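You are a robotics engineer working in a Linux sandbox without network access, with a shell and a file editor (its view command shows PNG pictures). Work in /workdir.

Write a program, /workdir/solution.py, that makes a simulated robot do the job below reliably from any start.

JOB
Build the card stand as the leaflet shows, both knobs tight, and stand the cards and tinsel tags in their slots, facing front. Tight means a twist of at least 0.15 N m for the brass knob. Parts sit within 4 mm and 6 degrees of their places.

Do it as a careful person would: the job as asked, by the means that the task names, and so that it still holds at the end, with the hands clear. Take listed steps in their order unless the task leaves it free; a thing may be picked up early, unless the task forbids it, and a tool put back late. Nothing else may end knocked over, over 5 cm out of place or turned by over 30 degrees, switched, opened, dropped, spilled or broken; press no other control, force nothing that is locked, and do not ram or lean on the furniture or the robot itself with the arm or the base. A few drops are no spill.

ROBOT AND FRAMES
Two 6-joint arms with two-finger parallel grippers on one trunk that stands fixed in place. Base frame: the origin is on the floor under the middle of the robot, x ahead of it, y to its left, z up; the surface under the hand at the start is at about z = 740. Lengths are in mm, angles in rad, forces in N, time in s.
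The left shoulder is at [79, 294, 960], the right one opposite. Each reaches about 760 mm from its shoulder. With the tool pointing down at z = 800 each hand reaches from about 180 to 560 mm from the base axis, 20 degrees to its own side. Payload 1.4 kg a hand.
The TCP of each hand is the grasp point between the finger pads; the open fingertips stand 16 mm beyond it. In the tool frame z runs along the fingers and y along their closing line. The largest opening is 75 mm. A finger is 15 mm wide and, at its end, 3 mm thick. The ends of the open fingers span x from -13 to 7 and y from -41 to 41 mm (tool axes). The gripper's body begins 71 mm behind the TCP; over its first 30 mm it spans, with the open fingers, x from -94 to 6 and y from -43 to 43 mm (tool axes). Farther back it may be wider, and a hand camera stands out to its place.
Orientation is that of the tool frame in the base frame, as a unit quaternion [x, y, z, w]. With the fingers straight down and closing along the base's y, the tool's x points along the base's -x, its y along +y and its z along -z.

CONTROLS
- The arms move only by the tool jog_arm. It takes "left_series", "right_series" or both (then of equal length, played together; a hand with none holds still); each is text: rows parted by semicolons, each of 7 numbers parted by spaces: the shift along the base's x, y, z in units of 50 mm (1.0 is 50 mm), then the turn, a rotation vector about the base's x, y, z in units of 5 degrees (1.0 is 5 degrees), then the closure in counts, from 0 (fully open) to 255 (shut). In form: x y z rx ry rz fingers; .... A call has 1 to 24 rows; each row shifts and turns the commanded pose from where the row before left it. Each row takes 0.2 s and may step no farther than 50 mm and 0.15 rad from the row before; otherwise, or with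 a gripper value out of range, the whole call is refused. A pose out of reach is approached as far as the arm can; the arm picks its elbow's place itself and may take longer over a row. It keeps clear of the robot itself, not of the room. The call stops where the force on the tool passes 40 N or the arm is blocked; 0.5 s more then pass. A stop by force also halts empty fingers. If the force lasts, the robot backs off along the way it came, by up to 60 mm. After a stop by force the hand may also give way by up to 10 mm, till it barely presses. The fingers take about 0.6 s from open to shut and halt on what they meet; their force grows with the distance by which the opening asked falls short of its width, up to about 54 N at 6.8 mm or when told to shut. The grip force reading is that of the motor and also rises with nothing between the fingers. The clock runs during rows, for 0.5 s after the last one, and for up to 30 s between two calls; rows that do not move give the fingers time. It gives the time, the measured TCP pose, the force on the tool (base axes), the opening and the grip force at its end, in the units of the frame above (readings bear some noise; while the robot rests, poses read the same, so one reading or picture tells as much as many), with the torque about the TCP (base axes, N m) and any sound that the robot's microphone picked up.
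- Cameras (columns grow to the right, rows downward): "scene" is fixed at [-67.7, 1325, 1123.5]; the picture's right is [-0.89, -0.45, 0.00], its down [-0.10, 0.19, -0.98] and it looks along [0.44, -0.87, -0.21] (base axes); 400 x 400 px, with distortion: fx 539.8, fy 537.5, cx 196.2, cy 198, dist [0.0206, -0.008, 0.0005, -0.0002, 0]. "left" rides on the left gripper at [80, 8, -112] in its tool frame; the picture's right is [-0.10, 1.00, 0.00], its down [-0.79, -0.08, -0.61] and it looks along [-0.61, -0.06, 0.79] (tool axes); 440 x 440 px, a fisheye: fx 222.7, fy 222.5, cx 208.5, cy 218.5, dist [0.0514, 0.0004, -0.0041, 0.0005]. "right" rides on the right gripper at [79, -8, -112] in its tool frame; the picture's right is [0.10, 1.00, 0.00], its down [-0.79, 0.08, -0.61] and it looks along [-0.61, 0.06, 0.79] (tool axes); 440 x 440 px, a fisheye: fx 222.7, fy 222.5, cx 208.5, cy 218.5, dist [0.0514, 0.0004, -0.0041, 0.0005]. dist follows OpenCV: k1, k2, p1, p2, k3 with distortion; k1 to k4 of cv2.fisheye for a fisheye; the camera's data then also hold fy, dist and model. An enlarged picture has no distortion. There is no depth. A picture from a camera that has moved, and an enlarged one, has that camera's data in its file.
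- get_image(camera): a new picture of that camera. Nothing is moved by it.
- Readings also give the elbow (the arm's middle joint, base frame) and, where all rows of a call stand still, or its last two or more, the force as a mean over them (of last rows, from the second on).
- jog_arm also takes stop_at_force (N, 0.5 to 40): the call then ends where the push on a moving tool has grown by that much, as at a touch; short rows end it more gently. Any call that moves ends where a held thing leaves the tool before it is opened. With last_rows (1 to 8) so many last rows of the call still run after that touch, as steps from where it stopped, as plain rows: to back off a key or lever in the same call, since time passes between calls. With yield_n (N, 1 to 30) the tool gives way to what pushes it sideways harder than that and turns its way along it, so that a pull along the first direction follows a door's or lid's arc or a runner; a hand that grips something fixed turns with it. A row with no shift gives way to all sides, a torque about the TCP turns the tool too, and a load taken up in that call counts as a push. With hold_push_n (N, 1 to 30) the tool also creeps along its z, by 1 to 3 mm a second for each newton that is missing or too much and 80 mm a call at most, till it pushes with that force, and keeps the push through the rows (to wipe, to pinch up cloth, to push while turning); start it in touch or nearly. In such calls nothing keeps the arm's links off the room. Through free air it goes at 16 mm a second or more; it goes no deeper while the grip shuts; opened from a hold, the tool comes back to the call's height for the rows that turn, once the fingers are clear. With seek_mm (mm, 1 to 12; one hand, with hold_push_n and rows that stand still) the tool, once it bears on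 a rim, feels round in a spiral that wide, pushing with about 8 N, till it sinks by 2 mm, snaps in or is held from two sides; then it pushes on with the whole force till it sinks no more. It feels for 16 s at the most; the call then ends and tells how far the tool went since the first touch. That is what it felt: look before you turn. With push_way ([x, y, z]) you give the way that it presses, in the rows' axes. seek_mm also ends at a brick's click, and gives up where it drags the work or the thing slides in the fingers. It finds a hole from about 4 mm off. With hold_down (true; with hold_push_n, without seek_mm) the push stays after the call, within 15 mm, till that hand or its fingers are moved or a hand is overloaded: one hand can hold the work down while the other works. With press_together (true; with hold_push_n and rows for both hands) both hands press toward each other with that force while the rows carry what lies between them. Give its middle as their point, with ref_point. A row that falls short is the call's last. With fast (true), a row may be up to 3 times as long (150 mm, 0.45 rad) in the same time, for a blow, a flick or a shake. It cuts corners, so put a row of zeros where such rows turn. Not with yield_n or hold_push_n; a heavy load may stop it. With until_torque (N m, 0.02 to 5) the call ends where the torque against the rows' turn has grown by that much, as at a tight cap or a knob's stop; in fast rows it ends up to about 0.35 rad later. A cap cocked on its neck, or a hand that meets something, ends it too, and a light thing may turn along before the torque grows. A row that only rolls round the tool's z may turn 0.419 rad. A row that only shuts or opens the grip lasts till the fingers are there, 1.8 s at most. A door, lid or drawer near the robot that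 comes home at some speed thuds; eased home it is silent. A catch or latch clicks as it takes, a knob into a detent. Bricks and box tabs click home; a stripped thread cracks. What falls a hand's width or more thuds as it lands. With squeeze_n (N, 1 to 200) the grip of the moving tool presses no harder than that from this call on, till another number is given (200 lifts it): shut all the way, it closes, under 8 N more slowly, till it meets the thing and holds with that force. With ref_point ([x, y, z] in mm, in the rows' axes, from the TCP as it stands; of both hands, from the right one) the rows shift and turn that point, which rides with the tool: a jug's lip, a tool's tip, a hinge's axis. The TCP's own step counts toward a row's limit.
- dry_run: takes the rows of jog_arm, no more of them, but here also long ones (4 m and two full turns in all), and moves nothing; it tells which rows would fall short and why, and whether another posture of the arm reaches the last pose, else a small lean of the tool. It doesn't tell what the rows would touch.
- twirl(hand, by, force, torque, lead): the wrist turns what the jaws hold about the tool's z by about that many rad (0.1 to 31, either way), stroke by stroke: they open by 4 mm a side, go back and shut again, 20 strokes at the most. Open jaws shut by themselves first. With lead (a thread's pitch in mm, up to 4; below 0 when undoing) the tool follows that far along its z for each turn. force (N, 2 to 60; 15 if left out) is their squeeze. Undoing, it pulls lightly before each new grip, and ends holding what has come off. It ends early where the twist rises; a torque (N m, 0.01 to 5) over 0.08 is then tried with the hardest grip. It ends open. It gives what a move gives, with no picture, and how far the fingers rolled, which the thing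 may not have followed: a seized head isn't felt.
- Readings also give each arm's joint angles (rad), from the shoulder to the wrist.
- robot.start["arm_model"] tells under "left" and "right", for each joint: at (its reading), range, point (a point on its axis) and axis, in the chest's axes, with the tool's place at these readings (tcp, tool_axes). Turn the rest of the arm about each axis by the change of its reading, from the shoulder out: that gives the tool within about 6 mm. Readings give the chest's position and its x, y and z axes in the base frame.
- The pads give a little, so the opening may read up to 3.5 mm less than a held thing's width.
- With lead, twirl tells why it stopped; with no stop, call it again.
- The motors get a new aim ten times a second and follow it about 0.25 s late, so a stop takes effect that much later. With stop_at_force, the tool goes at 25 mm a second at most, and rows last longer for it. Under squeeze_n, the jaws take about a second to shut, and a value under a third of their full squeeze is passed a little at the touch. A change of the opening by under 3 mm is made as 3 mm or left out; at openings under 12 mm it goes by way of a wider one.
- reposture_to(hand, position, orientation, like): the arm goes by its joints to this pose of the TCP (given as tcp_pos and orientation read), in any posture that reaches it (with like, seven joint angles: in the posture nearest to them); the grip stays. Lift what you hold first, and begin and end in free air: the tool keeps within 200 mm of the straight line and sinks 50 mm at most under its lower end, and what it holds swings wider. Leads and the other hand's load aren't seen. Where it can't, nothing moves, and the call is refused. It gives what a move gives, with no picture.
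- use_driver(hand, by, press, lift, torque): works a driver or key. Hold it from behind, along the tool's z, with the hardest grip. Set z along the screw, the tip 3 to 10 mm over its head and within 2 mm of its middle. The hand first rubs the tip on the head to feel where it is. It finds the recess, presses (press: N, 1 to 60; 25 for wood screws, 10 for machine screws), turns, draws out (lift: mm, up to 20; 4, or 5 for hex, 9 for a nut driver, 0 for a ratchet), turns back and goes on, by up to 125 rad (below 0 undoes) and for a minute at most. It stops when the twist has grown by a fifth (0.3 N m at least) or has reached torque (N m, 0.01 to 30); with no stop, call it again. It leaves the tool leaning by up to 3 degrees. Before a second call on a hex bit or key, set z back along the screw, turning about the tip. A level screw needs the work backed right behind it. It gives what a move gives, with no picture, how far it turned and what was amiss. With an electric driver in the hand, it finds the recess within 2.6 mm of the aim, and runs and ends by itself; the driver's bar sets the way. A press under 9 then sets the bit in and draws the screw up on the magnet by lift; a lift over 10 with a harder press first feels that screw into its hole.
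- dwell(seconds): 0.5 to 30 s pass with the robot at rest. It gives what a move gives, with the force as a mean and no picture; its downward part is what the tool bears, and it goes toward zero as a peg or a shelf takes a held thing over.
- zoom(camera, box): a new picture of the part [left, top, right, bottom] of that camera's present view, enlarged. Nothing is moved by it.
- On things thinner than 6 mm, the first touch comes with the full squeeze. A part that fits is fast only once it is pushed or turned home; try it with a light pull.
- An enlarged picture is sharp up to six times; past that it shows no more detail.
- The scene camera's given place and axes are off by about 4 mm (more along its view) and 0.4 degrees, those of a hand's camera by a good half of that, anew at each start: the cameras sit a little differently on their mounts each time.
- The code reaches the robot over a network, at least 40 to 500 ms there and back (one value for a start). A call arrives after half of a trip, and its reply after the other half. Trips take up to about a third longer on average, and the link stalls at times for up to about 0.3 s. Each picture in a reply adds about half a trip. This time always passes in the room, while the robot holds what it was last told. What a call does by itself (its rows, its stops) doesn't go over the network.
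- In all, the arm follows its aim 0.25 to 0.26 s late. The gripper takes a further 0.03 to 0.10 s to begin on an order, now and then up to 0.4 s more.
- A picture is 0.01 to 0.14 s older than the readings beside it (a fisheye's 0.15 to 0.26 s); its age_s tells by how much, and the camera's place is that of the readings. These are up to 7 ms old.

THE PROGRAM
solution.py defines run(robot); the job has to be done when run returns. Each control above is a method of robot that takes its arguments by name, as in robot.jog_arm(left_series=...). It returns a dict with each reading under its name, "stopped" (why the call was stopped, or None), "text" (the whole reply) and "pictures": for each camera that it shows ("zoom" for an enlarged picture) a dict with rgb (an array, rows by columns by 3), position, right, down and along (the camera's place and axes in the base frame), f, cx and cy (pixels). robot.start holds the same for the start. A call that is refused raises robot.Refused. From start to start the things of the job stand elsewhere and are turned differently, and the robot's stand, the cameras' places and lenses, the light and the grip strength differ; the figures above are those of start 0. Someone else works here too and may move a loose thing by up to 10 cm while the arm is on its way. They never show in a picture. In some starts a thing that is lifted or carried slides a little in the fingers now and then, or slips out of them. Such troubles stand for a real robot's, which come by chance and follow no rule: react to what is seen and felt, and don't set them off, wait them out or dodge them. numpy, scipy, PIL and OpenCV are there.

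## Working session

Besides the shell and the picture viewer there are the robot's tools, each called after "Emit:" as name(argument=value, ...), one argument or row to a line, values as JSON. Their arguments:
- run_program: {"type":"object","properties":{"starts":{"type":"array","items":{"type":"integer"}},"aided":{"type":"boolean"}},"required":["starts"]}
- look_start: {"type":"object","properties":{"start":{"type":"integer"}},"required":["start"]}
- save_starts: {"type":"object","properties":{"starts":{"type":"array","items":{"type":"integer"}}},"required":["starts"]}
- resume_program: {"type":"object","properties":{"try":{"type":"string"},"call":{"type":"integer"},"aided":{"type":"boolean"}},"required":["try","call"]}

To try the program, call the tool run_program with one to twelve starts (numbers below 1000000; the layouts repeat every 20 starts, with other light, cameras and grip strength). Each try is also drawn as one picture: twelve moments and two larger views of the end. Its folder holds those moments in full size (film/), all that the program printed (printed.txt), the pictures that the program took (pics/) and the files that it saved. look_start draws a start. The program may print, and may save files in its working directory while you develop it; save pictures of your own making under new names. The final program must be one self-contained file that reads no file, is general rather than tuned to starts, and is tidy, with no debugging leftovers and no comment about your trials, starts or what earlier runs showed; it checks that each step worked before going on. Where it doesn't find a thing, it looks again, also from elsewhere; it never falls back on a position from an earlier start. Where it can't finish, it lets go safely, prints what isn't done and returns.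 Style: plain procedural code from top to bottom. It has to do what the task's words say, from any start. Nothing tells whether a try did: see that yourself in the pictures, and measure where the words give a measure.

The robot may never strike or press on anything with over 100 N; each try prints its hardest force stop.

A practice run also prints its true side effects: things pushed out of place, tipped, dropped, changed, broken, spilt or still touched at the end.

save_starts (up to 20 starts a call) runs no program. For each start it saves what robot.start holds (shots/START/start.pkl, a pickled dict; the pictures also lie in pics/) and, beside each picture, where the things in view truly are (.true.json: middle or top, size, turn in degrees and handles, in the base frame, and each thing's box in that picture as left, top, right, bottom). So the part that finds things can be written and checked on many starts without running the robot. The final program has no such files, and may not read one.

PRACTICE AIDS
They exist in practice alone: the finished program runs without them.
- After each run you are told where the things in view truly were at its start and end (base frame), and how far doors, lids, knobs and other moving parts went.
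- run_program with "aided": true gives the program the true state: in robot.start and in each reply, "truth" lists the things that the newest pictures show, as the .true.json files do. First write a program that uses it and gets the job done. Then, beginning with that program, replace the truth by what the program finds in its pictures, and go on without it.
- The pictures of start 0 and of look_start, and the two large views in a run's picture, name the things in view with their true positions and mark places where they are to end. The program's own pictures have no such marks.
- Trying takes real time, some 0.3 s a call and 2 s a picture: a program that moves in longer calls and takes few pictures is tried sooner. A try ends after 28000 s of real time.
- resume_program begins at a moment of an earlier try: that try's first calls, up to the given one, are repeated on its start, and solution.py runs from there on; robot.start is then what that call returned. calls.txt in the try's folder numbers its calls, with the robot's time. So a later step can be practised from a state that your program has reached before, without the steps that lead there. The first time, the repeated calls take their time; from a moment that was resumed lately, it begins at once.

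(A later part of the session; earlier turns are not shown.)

```bash
cd /workdir/dev; cat p6_look.py
```

```text
# ---------------------------------------------------------------- looking

def zoom_box(lens, points, border=12):
    """The square of a camera's view that just holds these points, if it is worth enlarging."""
    size = lens["image"].shape[0]
    uv = np.clip(project(lens, points), 0, size)
    side = int(max(np.ptp(uv, axis=0).max() + 2 * border, 80))
    left, top = (int(v) for v in np.clip((uv.min(0) + uv.max(0) - side) / 2, 0, size - side))
    return [left, top, left + side, top + side] if side < 245 else None


def take_picture(camera, points=None, border=12):
    """A picture from a camera, enlarged so that it just shows these points of the room."""
    part = points is not None and zoom_box(now.lenses[camera], apply(inv(pose_of(camera + " camera")), points), border)
    if part:
        return prepare(now.robot.zoom(camera=camera, box=part)["pictures"]["zoom"], now.gains[camera])
    return prepare(now.robot.get_image(camera=camera)["pictures"][camera], now.gains[camera])


def balance(camera, pic):
    """Sets the camera's gains by the colour of the table. Gives the picture anew."""
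    eye = pose_of(camera + " camera")
    points = apply(inv(eye), now.rng.uniform((200, -500, TABLE_Z), (700, 600, TABLE_Z), (1500, 3)))
    uv = project(pic, points)
    bare = in_picture(pic, uv) & (cast(view_from(eye)[1], unit(points), eye[2, :3])[0] > np.linalg.norm(points, axis=1) - 1)
    now.gains[camera] = now.gains[camera] * WOOD / np.median(sample(pic, uv[None])[0][bare], axis=0)
    return prepare(pic, now.gains[camera])


def corners_of(*names):
    return np.vstack([blocks_of([placed(name)])[:, 6:, :3].reshape(-1, 3) for name in names])


def view_from(camera_pose):
    """The names of the things, the scene in a camera's axes, and where up is."""
    names, scene = world_scene()
    return names, [(model, inv(camera_pose) @ T) for model, T in scene], camera_pose[2, :3]


def is_card(name):
    return now.things[name].kind.endswith(("card", "tag"))


def fit_thing(camera, pic, name, whole=False, extra=0.0):
    """Fits a thing (whole: with all that rides on it; the bar always with its posts) to a picture, without taking the result in."""
    names, scene, up = view_from(pose_of(camera + " camera"))
    group = [names.index(n) for n in riders(name) if whole or n == name or name == "bar" and now.things[n].kind == "post"]
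    _, slope, cov = relation(name, camera + " camera")
    step, information, matched, weight = fit_model(pic, scene, group, up, cov + extra)
    index = group[0]
    scene[index] = scene[index][0], scene[index][1] @ step_pose(step)
    expected, seen = seen_colours(pic, scene, index, up)
    colour = colour_match(seen, expected).mean() if len(seen) > 8 else 0.5
    return SimpleNamespace(name=name, slope=slope, cov=cov + extra, step=step, pose=pose_of(name) @ step_pose(step),
                           information=information, matched=matched, weight=weight, colour=colour, whole=whole and len(group) > 1,
                           merit=weight * (matched - 0.5) * colour,
                           good=matched > 0.45 and weight > 2 and colour > (0.1 if is_card(name) else 0.2))


def tempered(information, name, whole=False):
    """What is left of a fit's information when the errors of the models are allowed for.
    Pictures tell little of how a slim thing is turned about its own axis."""
    floor = spread(1.0, 0.4) if whole else spread(0.15, (0.08, 0.08, 30 if now.things[name].kind in ("post", "knob") else 0.08))
    return np.linalg.solve(2 * np.eye(6) + information @ floor, information)


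def take_in(fit):
    prior, raw = fit.cov + spread(0.02, 0.01), fit.information + spread(1e-4, 1e-2)
    correct(fit.slope, fit.step + np.linalg.solve(raw, np.linalg.solve(prior, fit.step)), tempered(raw, fit.name, fit.whole))


def best_guess(camera, pic, name, guesses, beat=0.0, axis=None):
    """Fits a thing from each of these (parent, pose, covariance), and keeps the best fit if it is good enough,
    and if the picture shows where the thing lies along this axis."""
    thing = now.things[name]
    best = beat, None, thing.parent, thing.pose, now.cov.copy()
    room = fixtures(riders(name) + ["rack"], now.furniture[:1 if name in HOLDERS else 4])      # the rack has slots
    for guess in guesses:
        put(name, *guess)
        fit = fit_thing(camera, pic, name, whole=True)
        own_share = guess[2] @ np.linalg.solve(fit.cov, fit.step)
        inside = gap(blocks_of([(MODELS[thing.kind], pose_of(name) @ step_pose(own_share))]), room) < -9
        shown = axis is None or np.linalg.solve(np.eye(6) + fit.cov @ fit.information, fit.cov)[axis, axis] < fit.cov[axis, axis] / 3
        if fit.good and fit.merit > best[0] and shown and not inside:
            best = fit.merit, fit, thing.parent, thing.pose, now.cov.copy()
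    _, fit, thing.parent, thing.pose, now.cov = best
    if fit:
        now.cov[thing.at, thing.at] *= 3
        take_in(fit)
    return fit


def check_slots(camera, pic, name):
    """A beam's edges fit whichever way up it is, so this looks for the face whose middle line is dark."""
    names, scene, up = view_from(pose_of(camera + " camera"))
    (model, C), turns, darkness = scene[names.index(name)], (0, 180, 90, -90), []
    middle = shift(0, 0, model["high"][2] / 2)
    for turn in turns:
        face = C @ middle @ turn_y(turn) @ (shift(0, 0, 11) if turn % 180 else middle)
        points = apply(face, [(x, s * y, 0) for y in (12, 21, 30, 50, 60, 70) for s in (-1, 1) for x in (-7, 7, -2, -1, 0, 1, 2)])
        uv = project(pic, points)
        shown = in_picture(pic, uv) & (cast(scene, unit(points), up)[0] > np.linalg.norm(points, axis=1) - 1)
        across = unit(project(pic, points[::7] + face[:3, 1]) - uv[::7])[:, ::-1] * (-1, 1)
        wide = np.abs(((uv[1::7] - uv[::7]) * across).sum(1)) > 5
        levels = sample(pic, uv.reshape(12, 7, 2)).sum(2)[shown.reshape(12, 7).all(1) & wide] + 60
        darkness.append(1 - np.median(levels[:, 2:].min(1) / levels[:, :2].min(1)) if len(levels) > 3 else 0.14)
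    if max(darkness) > darkness[0] + 0.13:
        relabel(name, middle @ turn_y(turns[np.argmax(darkness)]) @ inv(middle))
        loosen(name, spread(2, 2))
        raise Trouble("the slots of the %s face another way" % name)


def slides_of(name, matched):
    """Long edges fit wherever along them the model lies, so a part may have slid unnoticed: (along which of its axes,
    how far, the doubt that is left), or None."""
    kind, held = now.things[name].kind, now.things[name].parent in HANDS
    if kind in BEAMS and holder_of(name) != "base":
        return 1, range(15, 91, 15), spread((1, 8, 3), 1.5)
    if held and kind == "post":
        return 2, (4, 8), spread((1.5, 1.5, 2.5), 1.5)
    if held and kind != "knob" and matched < 0.8:
        return 2, range(10, 51, 10), spread((1, 5, 4), (4, 1.5, 1))
    return None


def measure(camera, pic, name, whole=False):
    """Corrects what is known of a thing from a picture, allowing for more play if it fits badly. Gives the fit."""
    thing, fit = now.things[name], fit_thing(camera, pic, name, whole)
    if fit.matched < 0.66 and fit.weight > 5 and thing.parent != camera:      # a hand sees what it holds edge-on
        for scale in (2, 12) if thing.parent in HANDS else (2,):
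            extra = scale * play_of(name)
            moved = fit_thing(camera, pic, name, whole, extra)
            if moved.good and moved.matched > max(fit.matched + 0.12, 0.72 * fit.good):
                loosen(name, extra)
                if name == "base" and riders(name)[1:]:
                    doubt_posture(camera, name, 3 * extra)
                fit = moved
                break
    slides = slides_of(name, fit.matched)
    if slides and fit.weight > 6 and thing.parent != camera:
        axis, distances, doubt = slides
        along = [(thing.parent, thing.pose @ shift(*np.eye(3)[axis] * way * s), doubt) for way in distances for s in (-1, 1)]
        slid = best_guess(camera, pic, name, along, max(fit.merit, 0) + 1 + 0.04 * fit.weight, axis)
        if slid:
            say("   slid", name)
            return slid
    if fit.good:
        take_in(fit)
        if thing.kind in BEAMS and holder_of(name) != "base":
            check_slots(camera, pic, name)
    return fit


def ends_of(name):
    """The two points of a part's foot that have to meet its seat."""
    kind = now.things[name].kind
    half = min(MODELS[kind]["high"][1], 148 if kind == "bar" else 118)
    return np.array([(0, -half, 0), (0, half, 0)])


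def doubt_about(names, information=0.0):
    """How unsure (mm) the ends of the first thing are against the others, or else in the room, given this further
    information on the steps of the things and of a camera."""
    poses, slopes = zip(*map(locate, names))
    cov = block_diag(np.vstack(slopes) @ now.cov @ np.vstack(slopes).T, spread(3, 0.5))
    cov = np.linalg.solve(np.eye(len(cov)) + np.dot(cov, information), cov)
    variances = []
    for end in ends_of(names[0]):
        point, slope = poses[0] @ shift(*end), np.zeros((3, len(cov)))
        slope[:, :6] = adjoint(shift(*-end))[:3]
        if len(names) > 1:
            k = 1 + np.argmin([np.linalg.norm((T - point)[:2, 3]) for T in poses[1:]])
            slope[:, 6 * k:6 * k + 6] = -adjoint(inv(point) @ poses[k])[:3]
        variances.append(np.diag(slope @ cov @ slope.T) @ (1, 0.7, 0.3))
    return np.sqrt(np.mean(variances))


def choose_view(hand, names, points, stay, busy, lowest):
    """Joint angles at which the hand's camera, showing these points, tells most about the first thing's place among the others.
    It keeps away from the poses (busy) that the other hand is about to take, and looks down by at least so many degrees."""
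    room, start = fixtures(), joints_now(hand)
    rival = np.concatenate([arm_blocks(other(hand))] + [blocks_of(arm_links(other(hand), joints_for(other(hand), T)[0], 44)) for T in busy])
    middle, mount, lens = points.mean(0), now.things[hand + " camera"].pose, now.lenses[hand]
    size, opening = np.linalg.norm(points - middle, axis=1).max(), now.arms[hand].opening
    candidates = [(0.0, start)] if stay and clearance(hand, start, opening, room, rival) > 20 else []
    for k in range(4000):
        azimuth, elevation, distance = now.rng.uniform((-115, lowest, 190), (115, 70, 270 + min(k / 6, 280)))
        pose = shift(*middle) @ turn_z(azimuth) @ turn_y(elevation) @ shift(-distance - 0.4 * size, 0, 0)
        pose = pose @ turn_y(90) @ turn_z(90) @ turn_x(-now.rng.uniform(12, 28)) @ turn_y(now.rng.uniform(-15, 15))
        q, margin = joints_for(hand, pose @ inv(mount))
        if margin > 0.1 and clearance(hand, q, opening, room, rival) > 30:
            candidates.append((0.4 + np.linalg.norm((q - start) * LEVERS) / 1500, q))
            if len(candidates) == 24:
                break
    all_names, scene = world_scene()
    own = len(all_names) + 2 + 4 * HANDS.index(hand)
    best = np.inf, start
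    for cost, q in candidates:
        scene[own:own + 4] = arm_links(hand, q, opening)
        camera = scene[own][1] @ mount
        view, seen = [(model, inv(camera) @ T) for model, T in scene], apply(inv(camera), points)
        part = np.array(zoom_box(lens, seen) or (0, 0, 440, 440))
        zoom, information = max(1, 330 / (part[2] - part[0])), np.zeros((6 * len(names) + 6,) * 2)
        for k, index in enumerate(map(all_names.index, names)):
            found = edge_points(lens, view, [index], camera[2, :3])
            if found:
                shown = np.all((found["uv"] > part[:2]) & (found["uv"] < part[2:]), axis=1)
                J = found["J"][shown] * zoom * np.sqrt(found["share"][shown, None])
                slope = np.hstack([np.eye(6, 6 * len(names), 6 * k), -adjoint(inv(view[index][1]))])
                information += slope.T @ tempered(J.T @ J, names[k]) @ slope
        cost += 30 * np.mean(~in_picture(lens, project(lens, seen), 10)) + 7 * np.log(doubt_about(names, information) + 0.2)
        best = min(best, (cost, q), key=lambda b: b[0])
    return best[1]


def go_and_view(hand, names, points, stay=True, busy=(), lowest=5):
    """Takes the hand's camera to a good view, without disturbing the other arm."""
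    for _ in range(3):
        view = choose_view(hand, names, points, stay, busy, lowest)
        if np.abs(view - joints_now(hand)).max() < 0.01:
            return
        path = find_path(hand, view, (28, 16))
        if path is not None:
            return follow(hand, path[1:])


# ---------------------------------------------------------------- finding things

def ways_to_lie(kind, leaning=()):
    """The poses in which a thing may rest over the table's origin, or lean by one of these angles."""
    if kind in HOLDERS:
        return [np.eye(4)]
    rests = []
    for turn in (0, 90, -90, 180) if kind in BEAMS else {"knob": (0, 90), "post": (90, -90)}.get(kind, (90, -90, 0, *leaning)):
        corners = apply(turn_y(turn), MODELS[kind]["blocks"][:, 6:, :3].reshape(-1, 3))
        middle = (corners.min(0) + corners.max(0)) / 2
        rests.append(shift(-middle[0], -middle[1], -corners[:, 2].min()) @ turn_y(turn))
    return rests


def search(camera, pic, name, middle, reach, headings=np.arange(0, 360, 3), raised=0.0):
    """Looks for a thing anywhere within reach of a point; raised is how far over the table it may lie."""
    kind, eye = now.things[name].kind, pose_of(camera + " camera")
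    group = [(MODELS[now.things[n].kind], inv(pose_of(name)) @ pose_of(n)) for n in riders(name)]
    seen_from = eye[:3, 3] - (*middle, TABLE_Z) if np.ptp(headings) < 90 else np.array([0, 0, 3000.0])
    rests, beam, found = [shift(0, 0, raised / 2) @ rest for rest in ways_to_lie(kind, (25, -25, 50, -50))], kind in BEAMS, []
    for rest in rests[:1] if beam else rests:
        pattern = template([(model, rest @ T) for model, T in group], seen_from)
        turns = headings[headings < 180] if beam else headings[::120 if rest[2, 2] > 0.9 else 10] if kind == "knob" else headings
        for score, T in search_plane(pic, eye, pattern, middle, reach, turns, 6):
            found += [(score, T, each) for each in (rests if beam else [rest])]
    found.sort(key=lambda guess: -guess[0])
    doubt = spread((15, 15, 0.3 + raised / 2), (0.05 + raised / 6, 0.05 + raised / 6, 3))
    guesses = [(score, (None, T @ rest, adjoint(inv(rest)) @ doubt @ adjoint(inv(rest)).T)) for score, T, rest in found[:12]]
    first = [guess for score, guess in guesses if score > 0.9 * found[0][0]]
    others = [guess for score, guess in guesses[len(first):] if score > 0.6 * found[0][0]]
    here = fit_thing(camera, pic, name, whole=True)
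    beat = here.good * here.merit * (1.3 if now.things[name].parent else 0.99)
    return best_guess(camera, pic, name, first, beat) or best_guess(camera, pic, name, others, beat) or here.good and measure(
        camera, pic, name, whole=True)


def holder_of(name):
    """The thing on the table, or the hand, that carries this one; or else itself."""
    parent = None if name in HANDS else now.things[name].parent
    return name if parent is None else holder_of(parent)


def refind(name):
    """Looks for a thing where it was and around there, from several places. One that was dropped has to show clearly,
    and from two places."""
    thing, holder, corners = now.things[name], holder_of(name), corners_of(name)
    lost, last_pose = now.cov[thing.at, thing.at][0, 0] > 400, thing.pose
    for attempt in range(1, 9) if lost else range(4):
        free, aside = [hand for hand in HANDS if not now.arms[hand].held], now.rng.normal(0, (60, 120, 0)) * (attempt > 4)
        hand = sorted(free, key=lambda hand: -SIDE[hand] * corners[0, 1])[attempt // 2 % len(free)]
        points = np.vstack([corners + aside + np.multiply((x, y, 0), 45 * min(attempt, 3)) for x in (-1, 1) for y in (-1, 1)])
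        loosen(holder, play_of(holder))
        if attempt:
            park(other(hand))
        go_and_view(hand, [name], points, attempt == 0, lowest=42 if attempt % 2 or lost else 5)
        pic = take_picture(hand, points, 40)
        if holder != "base":
            measure(hand, pic, "base", whole=True)
        if holder in HOLDERS:
            place = pose_of(holder)
            fit = measure(hand, pic, holder, whole=True)
            if not fit.good or fit.matched < 0.66:
                fit = search(hand, pic, holder, place[:2, 3], 130, heading(place) + np.arange(-30, 31, 3))
            if name != holder:
                fit = measure(hand, pic, name)
            if fit and fit.good and fit.matched > 0.62 - 0.06 * attempt:
                return
            if attempt == 0 or name == holder:
                continue
        fit = search(hand, pic, name, points.mean(0)[:2], 130 + 50 * min(attempt, 3), raised=18)
        if fit and lost:
            go_and_view(hand, [name], corners_of(name), False, lowest=30)
            fit = measure(hand, take_picture(hand, corners_of(name), 30), name)
            say("   second look", fit.matched, fit.weight)
        if fit and (not lost or fit.good and fit.matched > 0.86 - 0.025 * attempt and fit.weight > 5):
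            return
        if lost:
            put(name, None, last_pose, spread(30, 20))
    raise Trouble("cannot find the " + name)


def lay_out():
    """Enters all things, still out of sight, with the places that they have in their holders."""
    for k, kind in enumerate(["base", "rack", "post tray", "red rail", "green rail", "blue rail", "bar"]):
        add_thing(kind, kind, None, shift(3000 + 500 * k, 0, 0), spread(1, 1))
    in_slot = spread((0.6, 0.7, 0.3), (0.2, 2.0, 0.5))
    for k in range(2):
        add_thing("side %d" % k, "side", "rack", shift(80 * k, 0, 6), in_slot)
        add_thing("post %d" % k, "post", "post tray", shift(44 * k - 22, 99, 13) @ turn_x(90), spread((1, 0.5, 2), (0.3, 0.5, 1)))
        add_thing("knob %d" % k, "knob", "post tray", shift(22 - 44 * k, -136, 8), spread((1, 1, 0.5), (1, 1, 0.1)))
    for k in range(7):
        add_thing("tag %d" % k, "white tag", "rack", shift(43 * k - 17.5, 123, 6) @ turn_y(-1), in_slot)
    for kind, x, y in (("navy card", 175, 0), ("yellow card", 230, 0), ("winter card", 292, 43)):
        add_thing(kind, kind, "rack", shift(x, y, 6), in_slot)


def survey():
    """Finds the base, the holders and the loose beams, from further places as long as one is missing."""
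    tilts = np.arange(-30, 31, 3)
    wanted = {"base": ((500, 30), 180, tilts, 0), "rack": ((310, -340), 170, tilts, 0), "post tray": ((300, 80), 190, tilts, 0)}
    wanted.update({name: ((450, 300), 380, np.arange(0, 180, 3), 18) for name in BEAMS})
    views = [("left", (335, 130, 995), -15, 18, ["base"]), ("left", (380, 420, 995), 10, 15, BEAMS),
             ("right", (300, -330, 995), 0, 20, ["rack"]), ("right", (335, -130, 995), 20, 18, ["base", "post tray"]),
             ("left", (300, 180, 985), -30, 8, wanted), ("right", (400, -200, 985), 10, 25, wanted),
             ("left", (450, 330, 985), 20, 25, wanted), ("right", (260, -300, 975), -10, 8, wanted),
             ("left", (420, 100, 985), -20, 25, wanted), ("left", (300, 480, 975), 30, 10, wanted)]
    found, balanced = [], []
    for k, (hand, place, yaw, pitch, names) in enumerate(views):
        if k > 3 and len(found) == len(wanted):
            break
        travel(hand, joints_for(hand, tool_pose(place, yaw, pitch, yaw))[0])
        pic = take_picture(hand)
        if hand not in balanced:
            pic = balance(hand, pic)
            balanced.append(hand)
        for name in found:
            if name not in BEAMS:
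                measure(hand, pic, name, whole=True)
        found += [name for name in names if name not in found and search(hand, pic, name, *wanted[name])]
    if len(found) < len(wanted):
        raise Trouble("cannot find the " + ", ".join(name for name in wanted if name not in found))
    now.table_front = min(corners_of("rack", "post tray")[:, 0])
    now.furniture += [(LEAFLET, shift(*pose_of("base")[:3, 3])), (TUB, pose_of("rack"))]


def sort_tags():
    """Tells the three green tags from the four white ones by the share of green in their faces."""
    tags, shares, neither = ["tag %d" % k for k in range(7)], {}, 0.1
    for name in tags[3:] + tags * 2:
        if name in shares:
            continue
        go_and_view("right", [name], corners_of(*tags[tags.index(name):][:4]), False)
        pic = take_picture("right")
        measure("right", pic, "rack", whole=True)
        names, scene, up = view_from(pose_of("right camera"))
        for tag in tags:
            expected, seen = seen_colours(pic, scene, names.index(tag), up, 1000)
            face = seen[expected[:, 2] > 0.6 * expected[:, 0]] + 10
            if len(face) > 120 and unit(inv(scene[names.index(tag)][1])[:3, 3])[0] < -0.3:
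                shares[tag] = max(shares.get(tag, 0), np.mean(face[:, 1] > 1.6 * face[:, 0]))
        values = np.array([shares.get(tag, neither) for tag in tags])
        say("   greenness", 10 * values)
        if np.sum(values > neither) == 3 or np.sum(values < neither) == 4:
            break
    for k in np.argsort(values)[-3:]:
        now.things[tags[k]].kind = "green tag"
```

```bash
cd /workdir/dev; cat p8_job.py
```

```text
# ---------------------------------------------------------------- taking hold and letting go

def look(camera, names, points):
    """Measures these things in one picture. Gives their fits."""
    pic = take_picture(camera, points)
    return [measure(camera, pic, name) for name in names]


def holds(hand, width):
    return max(width - 4.5, 0.7) < now.reply[hand + "_width"] < width + 4


def pinch(hand, goal, back, width, within=2):
    """Brings the open hand, which stands off from a pose, to that pose and shuts it on something so wide.
    Gives how far from the pose it was."""
    settle(hand, goal @ back, PAD, goal[:3, 2], (6,) * 3, 2)
    if now.arms[hand].opening > width + 8:
        settle(hand, goal, PAD, goal[:3, 2], (within,) * 3, 3, straight(hand, goal, goal @ back))
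    else:                                    # the fingers have little room, and feel to and fro for it
        settle(hand, goal @ shift(0, 0, -16), PAD, goal[:3, 2], (1, 1, 2), 3, straight(hand, goal @ shift(0, 0, -16), goal @ back))
        path = [joints_for(hand, goal @ shift(0, 0, -z))[0] for z in np.interp(range(24), (0, 19, 23), (14, 4, 0))]
        creep(hand, path, [give(hand, q, goal[:3, 3], 5.5 * np.sin(k * np.pi / 3) * (k < 21) * goal[:3, 1]) for k, q in enumerate(path)])
    off = pose_step(inv(goal) @ pose_of(hand))
    if np.linalg.norm(off[:3]) > 6:
        raise Trouble("the %s hand does not get to its grip" % hand)
    set_opening(hand, 0)
    if not holds(hand, width):
        raise Trouble("the %s hand did not shut on what it should" % hand)
    return off


def release(hand, opening, back):
    """Takes the strain off the arm, opens the fingers and draws the hand back."""
    send({hand: aims_along(hand, [joints_now(hand)])[-1:]})
    set_opening(hand, opening)
    follow(hand, straight(hand, pose_of(hand) @ back), 0.4)


def close_on(hand, name, grip, askew=0):
    arm, opening = now.arms[hand], now.arms[hand].opening
    try:
        off = pinch(hand, pose_of(name) @ turn_z(askew) @ grip.pose, grip.back, grip.width)
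    except Trouble:
        release(hand, opening, grip.back)
        raise
    held = grip.pose @ step_pose(off * (1, 0, 1, 0, 1, 0))
    turn = adjoint(held @ PAD)
    doubt = np.diag(np.linalg.solve(turn, np.linalg.solve(turn, relation(name, hand)[2]).T)) * (2, 0, 2, 0, 2, 0)
    put(name, hand, inv(held), turn @ (spread((1.5, 0.4, 1.5), (0.7, 1.5, 0.7)) + np.diag(doubt)) @ turn.T)
    arm.held, arm.width = name, grip.width


def take_hold(name, places):
    """Grips a part where it is, with a view to placing it in one of these ways. Gives the hand."""
    def seen():
        pic = take_picture(hand, corners_of(name), 30)
        if thing.parent:
            measure(hand, pic, thing.parent, whole=True)
        return measure(hand, pic, name)

    thing = now.things[name]
    if thing.parent is None:
        refind(name)
    pick = choose_pick(name, places)
    hand, ready = pick.hand, pick.tool @ pick.grip.back
    relabel(name, pick.twin)
    now.arms[hand].opening = pick.opening
    travel(hand, joints_for(hand, ready)[0])
    fit = seen()
    if fit.weight < 3:                       # it is hidden from here
        go_and_view(hand, [name], corners_of(name), False)
        fit = seen()
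        travel(hand, joints_for(hand, ready)[0])
    if not fit.good:
        raise Trouble("the %s is not where it was" % name)
    thing.source = thing.parent, thing.pose
    close_on(hand, name, pick.grip, pick.askew)
    return hand


def pick_up(name, places):
    parent, hand = now.things[name].parent, take_hold(name, places)
    start = shift(*(pose_of(hand) @ PAD)[:3, 3])
    lift, pivot = make_step(name, [(None, start)], 0), inv(pose_of(name)) @ start
    glide(hand, lift, pivot, ramp((0, 0, 0), (0, 35, 0), 12), (2.5, 2.5), period=4)
    if now.reply[hand + "_contact_force"][2] < -6.5 or parent == "rack" and (pose_of(name) @ pivot - start)[2, 3] < 17:
        glide(hand, lift, pivot, ramp((0, 30, 0), (0, 0, 0), 12), (2.5, 2.5), period=4)
        let_go(hand, parent)
        raise Trouble("the %s does not come free" % name)
    return hand


def let_go(hand, parent):
    arm, back = now.arms[hand], present_grip(hand).back
    attach(arm.held, parent)
    arm.held = None
    release(hand, arm.width + 12, back)


def hand_over(hand, grip, meeting):
    taker, name = other(hand), now.arms[hand].held
    travel(hand, meeting)
    now.arms[taker].opening = grip.width + 20
    travel(taker, joints_for(taker, pose_of(name) @ grip.pose @ grip.back)[0], alone=True)
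    fits = [look(camera, [name], corners_of(name))[0] for camera in (hand, taker)]
    if not any(fit.good for fit in fits):
        raise Trouble("the %s is not seen in the hand" % name)
    back = present_grip(hand).back
    close_on(taker, name, grip)
    now.arms[hand].held = None
    set_opening(hand, now.arms[hand].width + 16)
    follow(hand, straight(hand, pose_of(hand) @ back), 0.4)
    return taker


def set_down(hand, places=()):
    name, tool = now.arms[hand].held, choose_spot(hand, places)
    travel(hand, joints_for(hand, shift(0, 0, 30) @ tool)[0])
    settle(hand, tool, PAD, -UP, (4, 4, 2), 2, straight(hand, tool))
    let_go(hand, None)
    loosen(name, spread(5, 5))


# ---------------------------------------------------------------- sliding the base and the rack within reach

def slide(name, grips, width, slack, goals, lift=0):
    """Takes a thing that stands on the table in these grips ({hand: the tool's pose in it}) and slides it to each goal,
    with the held end raised by so many mm."""
    back = shift(0, 0, -40)
    for hand, grip in grips.items():
        now.arms[hand].opening = width + slack
        travel(hand, joints_for(hand, pose_of(name) @ grip @ back)[0], alone=len(grips) > 1 and hand == HANDS[1])
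        fit = fit_thing(hand, take_picture(hand), name, whole=True)
        say("   close look", fit.matched, pretty(fit.step))
        if not fit.good or fit.matched < 0.6 - 0.015 * now.whim:
            raise Trouble("the %s is not where it was" % name)
        take_in(fit)
    start, lags = pose_of(name), {hand: np.zeros(3) for hand in grips}
    try:
        for hand, grip in grips.items():
            pinch(hand, start @ grip, back, width, slack / 5)
        for goal in goals:
            step, push = pose_step(inv(start) @ goal), 3.5 * unit((goal - start)[:3, 3] + lift / 2 * UP)
            poses = [shift(0, 0, lift) @ start @ step_pose(step * part) for part in np.linspace(0, 1, 3 + int(np.linalg.norm(step[:3]) / 6))[1:]]
            lags = {hand: lags[hand] * UP for hand in grips}
            for _ in range(4):
                aims = {hand: [] for hand in grips}
                for (hand, grip), T in product(grips.items(), poses):
                    q = joints_for(hand, T @ grip)[0]
                    aims[hand].append(aim_at(hand, q, give(hand, q, (T @ grip @ PAD)[:3, 3], lags[hand], push)))
                if send(aims, stop_at_force=25):
                    raise Trouble("the %s does not slide" % name)
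                short = {hand: ((poses[-1] @ grip - pose_of(hand)) @ PAD)[:3, 3] * (1, 1, lift > 0) for hand, grip in grips.items()}
                say("     short", short, now.reply[hand + "_width"], now.reply[hand + "_contact_force"])
                if all(np.linalg.norm(way * (1, 1, 2)) < 5 for way in short.values()):
                    break
                lags, poses = {hand: lags[hand] + np.clip(short[hand], -20, 20) for hand in grips}, poses[-1:] * 3
            start = goal
    finally:
        hand = next(iter(grips))
        put(name, None, shift(*(pose_of(hand) @ inv(grips[hand]) - start)[:2, 3], 0) @ start, spread((8, 8, 2), (0.3, 0.3, 2)))
        for hand in grips:
            release(hand, width + slack, back)
    refind(name)


def stops_for_base():
    """The values of x to slide the base to, so that the hands reach the top bar. The post tray in front of it
    is moved along only where that is needed, and by 3 cm at the most."""
    touch = apply(pose_of("post tray"), [(41, -162, 0), (41, 106, 0)])[:, 0] + 85
    x = max(455, min(touch.max() + 16, 480), touch.mean() - 16)
    return [x - 16, x] if x < touch.max() + 10 else [x]


def draw_base(stops):
    """Slides the base toward the robot by its two sockets."""
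    _, y, z = pose_of("base")[:3, 3]
    grips = {hand: shift(65, 148 * SIDE[hand], 44) @ tool_pose((0, 0, 0), 0, 45) @ inv(PAD) for hand in HANDS}
    turn = turn_z(np.interp(stops[-1], (475, 500), (0, 4)) * np.sign(-10 - y))      # this eases the wrist at the top bar
    for hand, grip in grips.items():         # a look from farther off keeps the close one from being misread
        travel(hand, joints_for(hand, pose_of("base") @ grip @ shift(0, 0, -130 - 10 * now.whim))[0])
        measure(hand, take_picture(hand), "base", whole=True)
    slide("base", grips, 32, 26, [shift(x, y, z) @ turn for x in stops])
    if len(stops) > 1:
        refind("post tray")


def slide_rack(goal, lift=0):
    """Slides the rack by the wall between the two slots that held the sides. A lift comes first."""
    way = (goal - pose_of("rack"))[:2, 3]
    if np.linalg.norm(way) > 15:
        goals = [shift(*-way, 0) @ goal, goal] if lift else [goal]
        slide("rack", {"right": shift(40, 38, 19) @ tool_pose((0, 0, 0), -90) @ inv(PAD)}, 70, 5, goals, lift)


# ---------------------------------------------------------------- setting a part into its seat

SWAY = {"side": spread(0.3, (0.05, 1.2, 0.1)), "post": spread(0.2, (0.6, 0.6, 0.1)), "bar": spread((2, 2, 0.2), (0.1, 0.7, 0.5))}


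def glide(hand, step, pivot, poses, sweep, push=(0, 0, 0), twist=0.0, period=6):
    """Leads a pose that rides on the held part through these poses over its seat, pushing (N), while the wrist
    sweeps it to and fro in turning directions (mm across and along) and twists it (N mm)."""
    seat, tool, path, extras = seat_of(step) @ step.aside, inv(now.things[step.name].pose @ pivot), [], []
    for k, pose in enumerate(poses):
        phase, fade = 2 * np.pi * (k + 1) / period, min(1, (len(poses) - 1 - k) / 3)
        way = np.array([np.sin(phase), np.sin(0.75 * phase), 0]) * (*sweep, 0) * fade
        force = step.push + (push - step.push) * min(1, (k + 1) / 4)
        path.append(joints_for(hand, seat @ pose @ tool)[0])
        extras.append(give(hand, path[-1], (seat @ pose)[:3, 3], seat[:3, :3] @ way, seat[:3, :3] @ force, twist * np.sin(0.6 * phase) * fade))
    step.push = np.array(push)
    creep(hand, path, extras)
    say("     glide ", pretty(pose_step(inv(seat_of(step)) @ pose_of(step.name) @ pivot)), np.array(end_heights(step)), now.reply[hand + "_contact_force"])


def ramp(start, end, count):
    """Poses from one (y, z, tilt) to another."""
    return [shift(0, y, z) @ turn_x(tilt) for y, z, tilt in np.linspace(start, end, count + 1)[1:]]


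def lower(hand, step, top, bottom, rows, sweep, **options):
    """Lowers the upright part between two heights over its seat. Gives the height of its higher end."""
    glide(hand, step, np.eye(4), ramp((0, top, 0), (0, bottom, 0), rows), sweep, **options)
    return end_heights(step).max()


def end_offsets(step):
    """How far the two ends of a part's foot are from their places."""
    return apply(inv(seat_of(step)) @ pose_of(step.name), ends_of(step.name)) - ends_of(step.name)


def end_heights(step):
    return end_offsets(step)[:, 2]


def is_seated(step, height=2.8):
    off = off_seat(step)
    say("   seated?", step.name, pretty(off), end_heights(step))
    return np.all((end_offsets(step) < (4, 6, height)) & (end_offsets(step) > (-4, -6, -7))) and np.linalg.norm(off[3:]) < 6 * DEG


def hover(hand, step, pivot, pose, recheck, within):
    """Brings a pose that rides on the held part to rest at a pose over its seat, by the cameras."""
    def goal():
        point = now.things[step.name].pose @ pivot
        return seat_of(step) @ step.aside @ pose @ inv(point), point

    step.push = np.zeros(3)
    settle(hand, *goal(), -UP, (4, 4, 3), 2)
    recheck()
    if np.any(np.abs(miss(hand, *goal())[:3]) > within) or np.linalg.norm(miss(hand, *goal())[3:]) > 0.6 * DEG:
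        settle(hand, *goal(), -UP, within, 3)


def slot_in(hand, step, recheck):
    """Dips one corner of a flat part into its slot, slides it to the slot's end, and rights the part."""
    half, rim, tool = MODELS[now.things[step.name].kind]["high"][1], step.depth, inv(now.things[step.name].pose)
    slant, wrist = min(4.5, np.degrees(5 / half)), apply(inv(seat_of(step)), arm_chain(hand, joints_now(hand))[1][4])

    def merit(end):
        margin = joints_for(hand, seat_of(step) @ shift(0, 0, rim) @ turn_x(-end * slant) @ tool)[1]
        return min(100 * margin, 10) + end * wrist[1] / 10

    end = max((-1, 1), key=merit)
    corner, tilt, inset, wall = shift(0, end * half, 0), -end * slant, end * (half - 4), end * (half + 1.5)
    hover(hand, step, corner, shift(0, inset, rim + 4) @ turn_x(tilt), recheck, (1.2, 2, 1.5))
    glide(hand, step, corner, ramp((inset, rim + 3, tilt), (inset, rim - 7.5, tilt), 23), (5, 1))
    if end_heights(step).min() > rim - 2.5:
        return False
    for push, deep in ((0.7, rim - 8.5), (1.5, rim - 9.5)):
        poses = ramp((inset, deep + 1, tilt), (wall, deep, tilt), 6) + ramp((wall, deep, tilt), (wall, deep, 0), 12)
        glide(hand, step, corner, poses, (2.5, 1), (0, end * push, 0), period=4)
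        if end_heights(step).max() < rim - 2.5:
            lower(hand, step, deep, -1.5, 8, (2.5, 2), period=4)
            return True
        if end * off_seat(step)[1] > 5:
            step.sink += 2.5
            break
    return False


def lay_in(hand, step, recheck):
    """Lowers a rail into the notches of the sides, feeling to and fro for them."""
    rim = step.depth
    hover(hand, step, np.eye(4), shift(0, 0, rim + 4), recheck, (1, 0.9, 2.5))
    glide(hand, step, np.eye(4), ramp((0, rim + 3, 0), (0, 10, 0), 6) + ramp((0, 10, 0), (0, 2, 0), 16), (4.5, 1), twist=90)
    if end_heights(step).max() > 8.5:
        return False
    if end_heights(step).max() > 3.5:        # its own notches are not yet over the sides, which sway along with it
        lower(hand, step, 5, 1, 24, (2, 10))
    return lower(hand, step, 1, -3, 8, (2.5, 4), period=4) < 5.5


def stand_in(hand, step, recheck):
    """Dips one corner of a post into its socket, presses it into the socket's corner, and rights the post.
    The corner is one away from the wrist: only that way can a slanted hand push without lifting the foot."""
    rim, tool, room = step.depth, inv(now.things[step.name].pose), fixtures()
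    wrist = unit(apply(inv(seat_of(step)), arm_chain(hand, joints_now(hand))[1][4]))[:2]

    def lean(way, part=1.0):
        return turn_x(-8 * part * way[1]) @ turn_y(8 * part * way[0])

    def merit(way):
        q, margin = joints_for(hand, seat_of(step) @ shift(0, 0, rim) @ lean(way) @ tool)
        return min(100 * margin, 2 * clearance(hand, q, 14, room), 10) - 5 * way @ wrist + now.rng.random()
< truncated lines 308-394 >
...       lower(hand, step, end_heights(step).min(), step.depth + 12, 12, (2, 2), period=4)
        let_sway(step)
    else:
        raise Trouble("the %s does not go in" % name)
    step.sink = step.lean = 0
    let_go(hand, carrier_of(step))
    loosen(name, play_of(name))
    if not sits_right(step, other(hand)):
        raise Trouble("the %s does not sit right" % name)


def sits_right(step, hand):
    """Tells whether this hand's camera, from where it is or from other places, shows a part in its seat, and takes that in."""
    name, supports = step.name, [n for n, _ in step.supports]
    tilt = (0.3, 0.3, 2) if now.things[name].kind == "post" else (0.2 if len(supports) > 1 else 1.5, 3, 2)
    for attempt in range(3):
        if attempt:
            go_and_view(hand, [name] + supports, corners_of(name), False)
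        if look(hand, supports + [name], corners_of(name))[-1].good and is_seated(step):
            correct(relation(name, now.things[name].parent)[1], -off_seat(step), np.linalg.inv(spread((0.7, 0.7, 0.3), tilt)))
            return True
        loosen(name, play_of(name))
    return False


# ---------------------------------------------------------------- screwing a knob on
# The top bar is too high for a hand that points straight down, so the slanted hand circles round the stud.

THREAD_PITCH = 1.0
KNOB_PAD = shift(-3, 0, 0) @ PAD          # well away from the fingers' straight edge, over which a round knob would pop out
LEAST_TWIST, FIRM_TWIST = 0.3, 0.42       # as read, with about 0.08 N m of the joints' friction


def round_stud(step, grip, angle, height):
    """The tool's pose in a grip on a knob that is turned so far and stands so high over its seat."""
    return seat_of(step) @ step.aside @ shift(*step.drift * angle, height) @ turn_z(angle) @ grip


def stroke_range(hand, step, grip):
    """The angles between which the hand can circle."""
    room, ends = fixtures([step.name, "bar", "post 0", "post 1"]), []
    for way in (5, -5):
        angle = 0
        while abs(angle) < 90:
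            q, margin = joints_for(hand, round_stud(step, grip, angle + way, 0))
            if min(margin, joints_for(hand, round_stud(step, grip, angle + way, step.depth))[1]) < 0.1 or clearance(hand, q, 44, room) < 8:
                break
            angle += way
        ends.append(angle)
    return ends


def circle(hand, step, grip, start, end, height, push=0.0):
    """Takes the hand round the stud, pressing down (N). Gives the twist that it then bears against a clockwise turn (N m)."""
    parts = np.interp(np.linspace(0, 1, 3 + int(abs(end - start) / 8))[1:], (0, 0.1, 0.85, 1), (0, 0.06, 0.92, 1))
    path = [joints_for(hand, round_stud(step, grip, start + part * (end - start), height))[0] for part in parts]
    creep(hand, path, [give(hand, q, seat_of(step)[:3, 3] + 15 * UP, np.zeros(3), -push * UP) for q in path])
    strain = (arm_joints(hand, now.arms[hand].aim)[0] + now.arms[hand].sag - read_joints(hand)) * STIFFNESS / 1000
    T = inv(seat_of(step)) @ pose_of(hand) @ inv(grip)
    say("     circle %.0f" % end, T[:3, 3], "ang %.1f" % heading(T), "j6 %.2f" % strain[5], now.reply[hand + "_wrist_torque"][2], now.reply[hand + "_width"], now.reply["text"].split("sound")[-1][:60] if "sound" in now.reply["text"] else "")
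    return now.reply[hand + "_wrist_torque"][2]


def round_knob(step):
    return apply(seat_of(step), list(product((-25, 25), (-40, 40), (-40, 45))))


def knob_gaps(step, lifts=(0,)):
    """How far each camera sees the knob stand over the bar, whose end it may have lifted by one of these heights.
    A picture tells little of the depth, so the knob is taken to be where the line of sight passes nearest to the stud."""
    gaps, hole, thing = [], step.supports[0][1], now.things["bar"]
    rest, far_end = thing.pose, shift(0, -hole[1, 3], 0)
    for camera in HANDS:
        pic, fits = take_picture(camera, round_knob(step)), []
        knob = fit_thing(camera, pic, step.name, extra=spread((2, 2, 3), 2))
        for lift in lifts:
            thing.pose = rest @ far_end @ turn_x(lift / (2 * hole[1, 3]) / DEG) @ inv(far_end)
            fits.append(fit_thing(camera, pic, "bar", extra=spread((2, 2, 3), 0.8)))
        thing.pose, bar = rest, max(fits, key=lambda fit: fit.merit)
        off = (inv(bar.pose) @ knob.pose - hole)[:3, 3]
        sight = unit((inv(bar.pose) @ (knob.pose - pose_of(camera + " camera")))[:3, 3])
        if knob.good and bar.good and knob.weight > 5 and abs(sight[2]) < 0.8:
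            gaps.append(off[2] - sight[2] * (off[:2] @ sight[:2]) / (sight[:2] @ sight[:2]))
        say("     gap", camera[0], off, sight[2].round(1), ["m%.2f w%.0f" % (fit.matched, fit.weight) for fit in (knob, bar)], np.array(gaps))
    return gaps


def leave_knob(hand, step, angle, height):
    """Opens the fingers, circles back to where the wrist has room, and draws the hand off."""
    send({hand: aims_along(hand, [joints_now(hand)])[-1:]}, squeeze_n=200)
    set_opening(hand, 44)
    circle(hand, step, step.grip, angle, 0, height)
    follow(hand, straight(hand, pose_of(hand) @ shift(0, 0, -45)), 0.4)


def start_thread(hand, step):
    """Sets the held knob on its stud and turns it, till a light pull shows that the thread has caught."""
    name, rim = step.name, step.depth
    for attempt in range(9):
        if attempt % 3 == 0:
            recheck = come_over(hand, step, attempt == 0)
        step.aside = spiral(attempt)
        hover(hand, step, np.eye(4), shift(0, 0, rim + 6), recheck, (0.8, 0.8, 2))
        if lower(hand, step, rim + 5, rim - 2.5, 9, (0, 0)) > rim - 1:       # it stands on the stud's tip: feel round
            lower(hand, step, rim - 2.5, rim - 2.5, 24, (5, 5), push=-0.8 * UP)
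        grip = inv(now.things[name].pose)
        step.hand, step.grip = hand, shift(0, 0, 14.5) @ frame(grip[:3, :3]) @ inv(KNOB_PAD)
        last = stroke_range(hand, step, grip)[1]
        circle(hand, step, grip, 0, last, rim - 2, 2)
        loosen(name, play_of(name) / 8)
        for height in (rim + 8, rim + 13):
            circle(hand, step, grip, last, last, height)
            gaps = knob_gaps(step, (0, 5, 10, 15)) or [rim + 2]
            gap = np.mean(gaps) if np.ptp(gaps) < 4 else max(gaps)
            if abs(gap - rim - 1.5) > 2:
                break
        if gap < rim + 1.5:
            circle(hand, step, grip, last, last, rim - 2)
            put(name, "bar", step.supports[0][1] @ shift(0, 0, rim - 2), spread((1, 1, 1.5), 2))
            now.arms[hand].held = None
            return leave_knob(hand, step, last, rim - 2)
        follow(hand, straight(hand, shift(0, 0, 10) @ pose_of(hand)), 0.3)
        circle(hand, step, grip, last, 0, rim + 17)
        let_sway(step)
    raise Trouble("the %s does not catch the thread" % name)


def aim_at_knob(hand, step):
    """The arm's error changes with its posture, so the hand's own camera tells from close by where to circle."""
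    fit = fit_thing(hand, take_picture(hand, round_knob(step)), "bar", True, spread((8, 8, 1.5), 0.5))
    if fit.good and fit.matched > 0.6:
        step.aside = shift(*(inv(seat_of(step)) @ fit.pose @ step.supports[0][1])[:2, 3], 0)
    say("   aim", fit.matched, step.aside[:2, 3])


def tighten(step):
    """Screws the knob down stroke by stroke in a light grip. Once it bears on the bar, the hardest grip turns it
    in short steps till the twist is well over the one asked for."""
    name, hand, grip, step.sink = step.name, step.hand, step.grip, now.whim / 3      # a new attempt grips lower
    first, last = stroke_range(hand, step, grip)
    say("range", first, last, grip[:3, 2])
    now.arms[hand].opening, angle, twist, gap, least_gap = 44, 0, 0.0, step.depth, step.depth
    travel(hand, joints_for(hand, round_stud(step, grip, 0, 1) @ shift(0, 0, -45))[0])
    busy = [round_stud(step, grip, angle, 1) @ shift(0, 0, -back) for angle in np.linspace(first, last, 3) for back in (0, 45)]
    let_sway(step)
    go_and_view(other(hand), [name, "bar"], round_knob(step), busy=busy)
    for camera in (other(hand), hand):
        look(camera, ["bar", name], round_knob(step))
    settle(hand, round_stud(step, grip, 0, 1), PAD, grip[:3, 2], (2, 2, 2), 3, straight(hand, round_stud(step, grip, 0, 1)))
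    aim_at_knob(hand, step)
    try:
        for stroke in range(45):
            set_opening(hand, 42)
            circle(hand, step, grip, angle, first, 1)
            if stroke % 3 == 0 or twist > 0.18:
                gap = min(knob_gaps(step) or [gap], key=lambda seen: abs(seen - gap))
                now.things[name].pose[2, 3] = step.supports[0][1][2, 3] + np.clip(gap, 0, step.depth)
            angle, least_gap = first, min(least_gap, gap + 0.3)
            goal, firm, twists = round_stud(step, grip, first, 1), twist > 0.18 or least_gap < 0, []
            if np.linalg.norm(miss(hand, goal, PAD)[:3]) > 2.5:
                settle(hand, goal, PAD, -UP, (2, 2, 2), 3)
            set_opening(hand, 0, squeeze_n=200 if firm else 15)
            if now.reply[hand + "_width"] < 18:
                raise Trouble("the %s is not on its stud" % name)
            for end in np.linspace(first, last, 12 if firm else 5 if gap < 1.8 else 2)[1:]:
                twists.append(circle(hand, step, grip, angle, end, 1, 1.5))
                angle, twist = end, np.median(twists[-3:]) if firm else twists[-1]
                if (len(twists) > 2 and twist > FIRM_TWIST) if firm else twist > 0.18:
                    break
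            if firm and gap < 2.5 and twist > LEAST_TWIST:
                return
            off = (inv(seat_of(step)) @ (pose_of(hand) - round_stud(step, grip, angle, 1)) @ PAD)[:2, 3]
            if angle < -45 and np.linalg.norm(off) > 5:      # the knob has led the hand: the arm errs the more, the farther it circles
                step.drift += 0.7 * off / angle
            gap, least_gap = np.add((gap, least_gap), THREAD_PITCH * (angle - first) / 360)
        raise Trouble("the %s does not get tight" % name)
    finally:
        leave_knob(hand, step, angle, 1)


# ---------------------------------------------------------------- one step of the leaflet

def fit_part(step):
    name, thing = step.name, now.things[step.name]
    for leeway in (0, 2, 3.5):
        step.lean = leeway / 2 * is_card(name)
        places = places_for(step, grips_of(thing.kind), leeway=leeway)
        if cheapest(places, fixtures([name]), [12], 2)[1:]:
            break
    for _ in range(6):
        hand = thing.parent if thing.parent in HANDS else pick_up(name, places)
        place, grip, meeting = choose_handover(hand, step, places)
        if place:
            relabel(name, inv(place.twin))
            return (start_thread if thing.kind == "knob" else insert)(hand, step)
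        if grip:
            hand_over(hand, grip, meeting)
        elif not is_card(name):
            set_down(hand, places)
    raise Trouble("no way to place the " + name)


def do_step(step):
    step.sink = step.lean = 0
    if now.things[step.name].kind == "knob":
        for k, y in enumerate((148, -148)):      # the posts sway with the bar now, and show best where its holes are
            put("post %d" % k, "bar", shift(0, y, -170), spread(0.1, 0.1))
        if holder_of(step.name) != "base":
            fit_part(step)
        tighten(step)
    elif holder_of(step.name) != "base" or not (is_seated(step) or sits_right(step, HANDS[int(seat_of(step)[1, 3] < 0)])):
        fit_part(step)


def do_first_step(step, stops):
    """Draws the base near before the first side goes in. That takes both hands, so a held side goes back into the rack."""
    if pose_of("base")[0, 3] > stops[-1] + 12 and holder_of(step.name) != "base":
        if holder_of(step.name) in HANDS:
            insert(holder_of(step.name), make_step(step.name, [("rack", shift(0, 0, 6))], 14))
        draw_base(stops)
    do_step(step)


def confirm(step):
    """Looks at a part once more, and puts it back if it has left its seat."""
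    if holder_of(step.name) not in HANDS:
        refind(step.name)
    do_step(step)


def press_home(rail):
    """A push on a rail's overhang may have levered its other end up. The card nearest to that end serves to press it down."""
    for hand in HANDS:
        loosen(rail.name, play_of(rail.name) / 4)
        go_and_view(hand, [rail.name, "side 0", "side 1"], corners_of(rail.name), False)
        look(hand, ["side 0", "side 1", rail.name], corners_of(rail.name))
    if is_seated(rail, 4):
        return
    end = ends_of(rail.name)[np.argmax(end_heights(rail))]
    name = min(riders(rail.name)[1:], key=lambda name: abs(now.things[name].pose[1, 3] - end[1]))
    hand, slot = take_hold(name, []), now.steps[name].supports[0][1]
    handle = make_step(name, [("base", inv(pose_of("base")) @ seat_of(rail) @ slot)], 0)
    try:
        lower(hand, handle, end_heights(handle).max(), -6, 24, (6, 6))
    finally:
        let_go(hand, rail.name)
        put(rail.name, "base", inv(pose_of("base")) @ seat_of(rail), play_of(rail.name))
        put(name, rail.name, slot, play_of(name))
    raise Trouble("the %s had to be pressed down" % rail.name)


def take_stock(name):
    """After a trouble, finds the base again, and finds out whether a part is still in the hand, or else where it is."""
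    for hand in HANDS:
        bend_elbow(hand)
    thing, step = now.things[name], now.steps.get(name)
    hand = thing.parent
    if hand in HANDS:
        loosen(name, play_of(name))
        if not holds(hand, now.arms[hand].width):
            now.arms[hand].held, (x, y, _) = None, corners_of(name).mean(0)
            seat = carrier_of(step), inv(pose_of(carrier_of(step))) @ seat_of(step) @ shift(0, 0, 3)
            for parent, pose in (seat, thing.source):          # it may have stayed in its seat, or where it was taken
                if np.linalg.norm((pose_of(parent) @ pose - pose_of(name))[:3, 3]) < 50:
                    put(name, parent, pose, spread((1, 2, 3), 2))
                    break
            else:
                put(name, None, shift(x, y, TABLE_Z) @ ways_to_lie(thing.kind)[0], spread(30, 20))
    refind("base")
    if thing.parent in HANDS:
        go_and_view(other(hand), [name], corners_of(name), False)
        look(other(hand), [name], corners_of(name))
    elif name != "base":
        refind(name)


def try_to(action, name, *arguments):
    """Tells whether an action on a thing worked within a few attempts."""
    for attempt in range(10):
        now.whim = 2.5 * min(attempt, 3)     # a new attempt prefers other grips
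        try:
            if attempt:
                now.meetings = {hand: [] for hand in HANDS}
                doubt_arms(0.03 * (attempt > 1))
                take_stock(name)
            action(*arguments)
            return True
        except Exception as trouble:
            print("%s: %s" % (name, trouble))
            say("TROUBLE", name, trouble if isinstance(trouble, Trouble) else traceback.format_exc())
    return False
```

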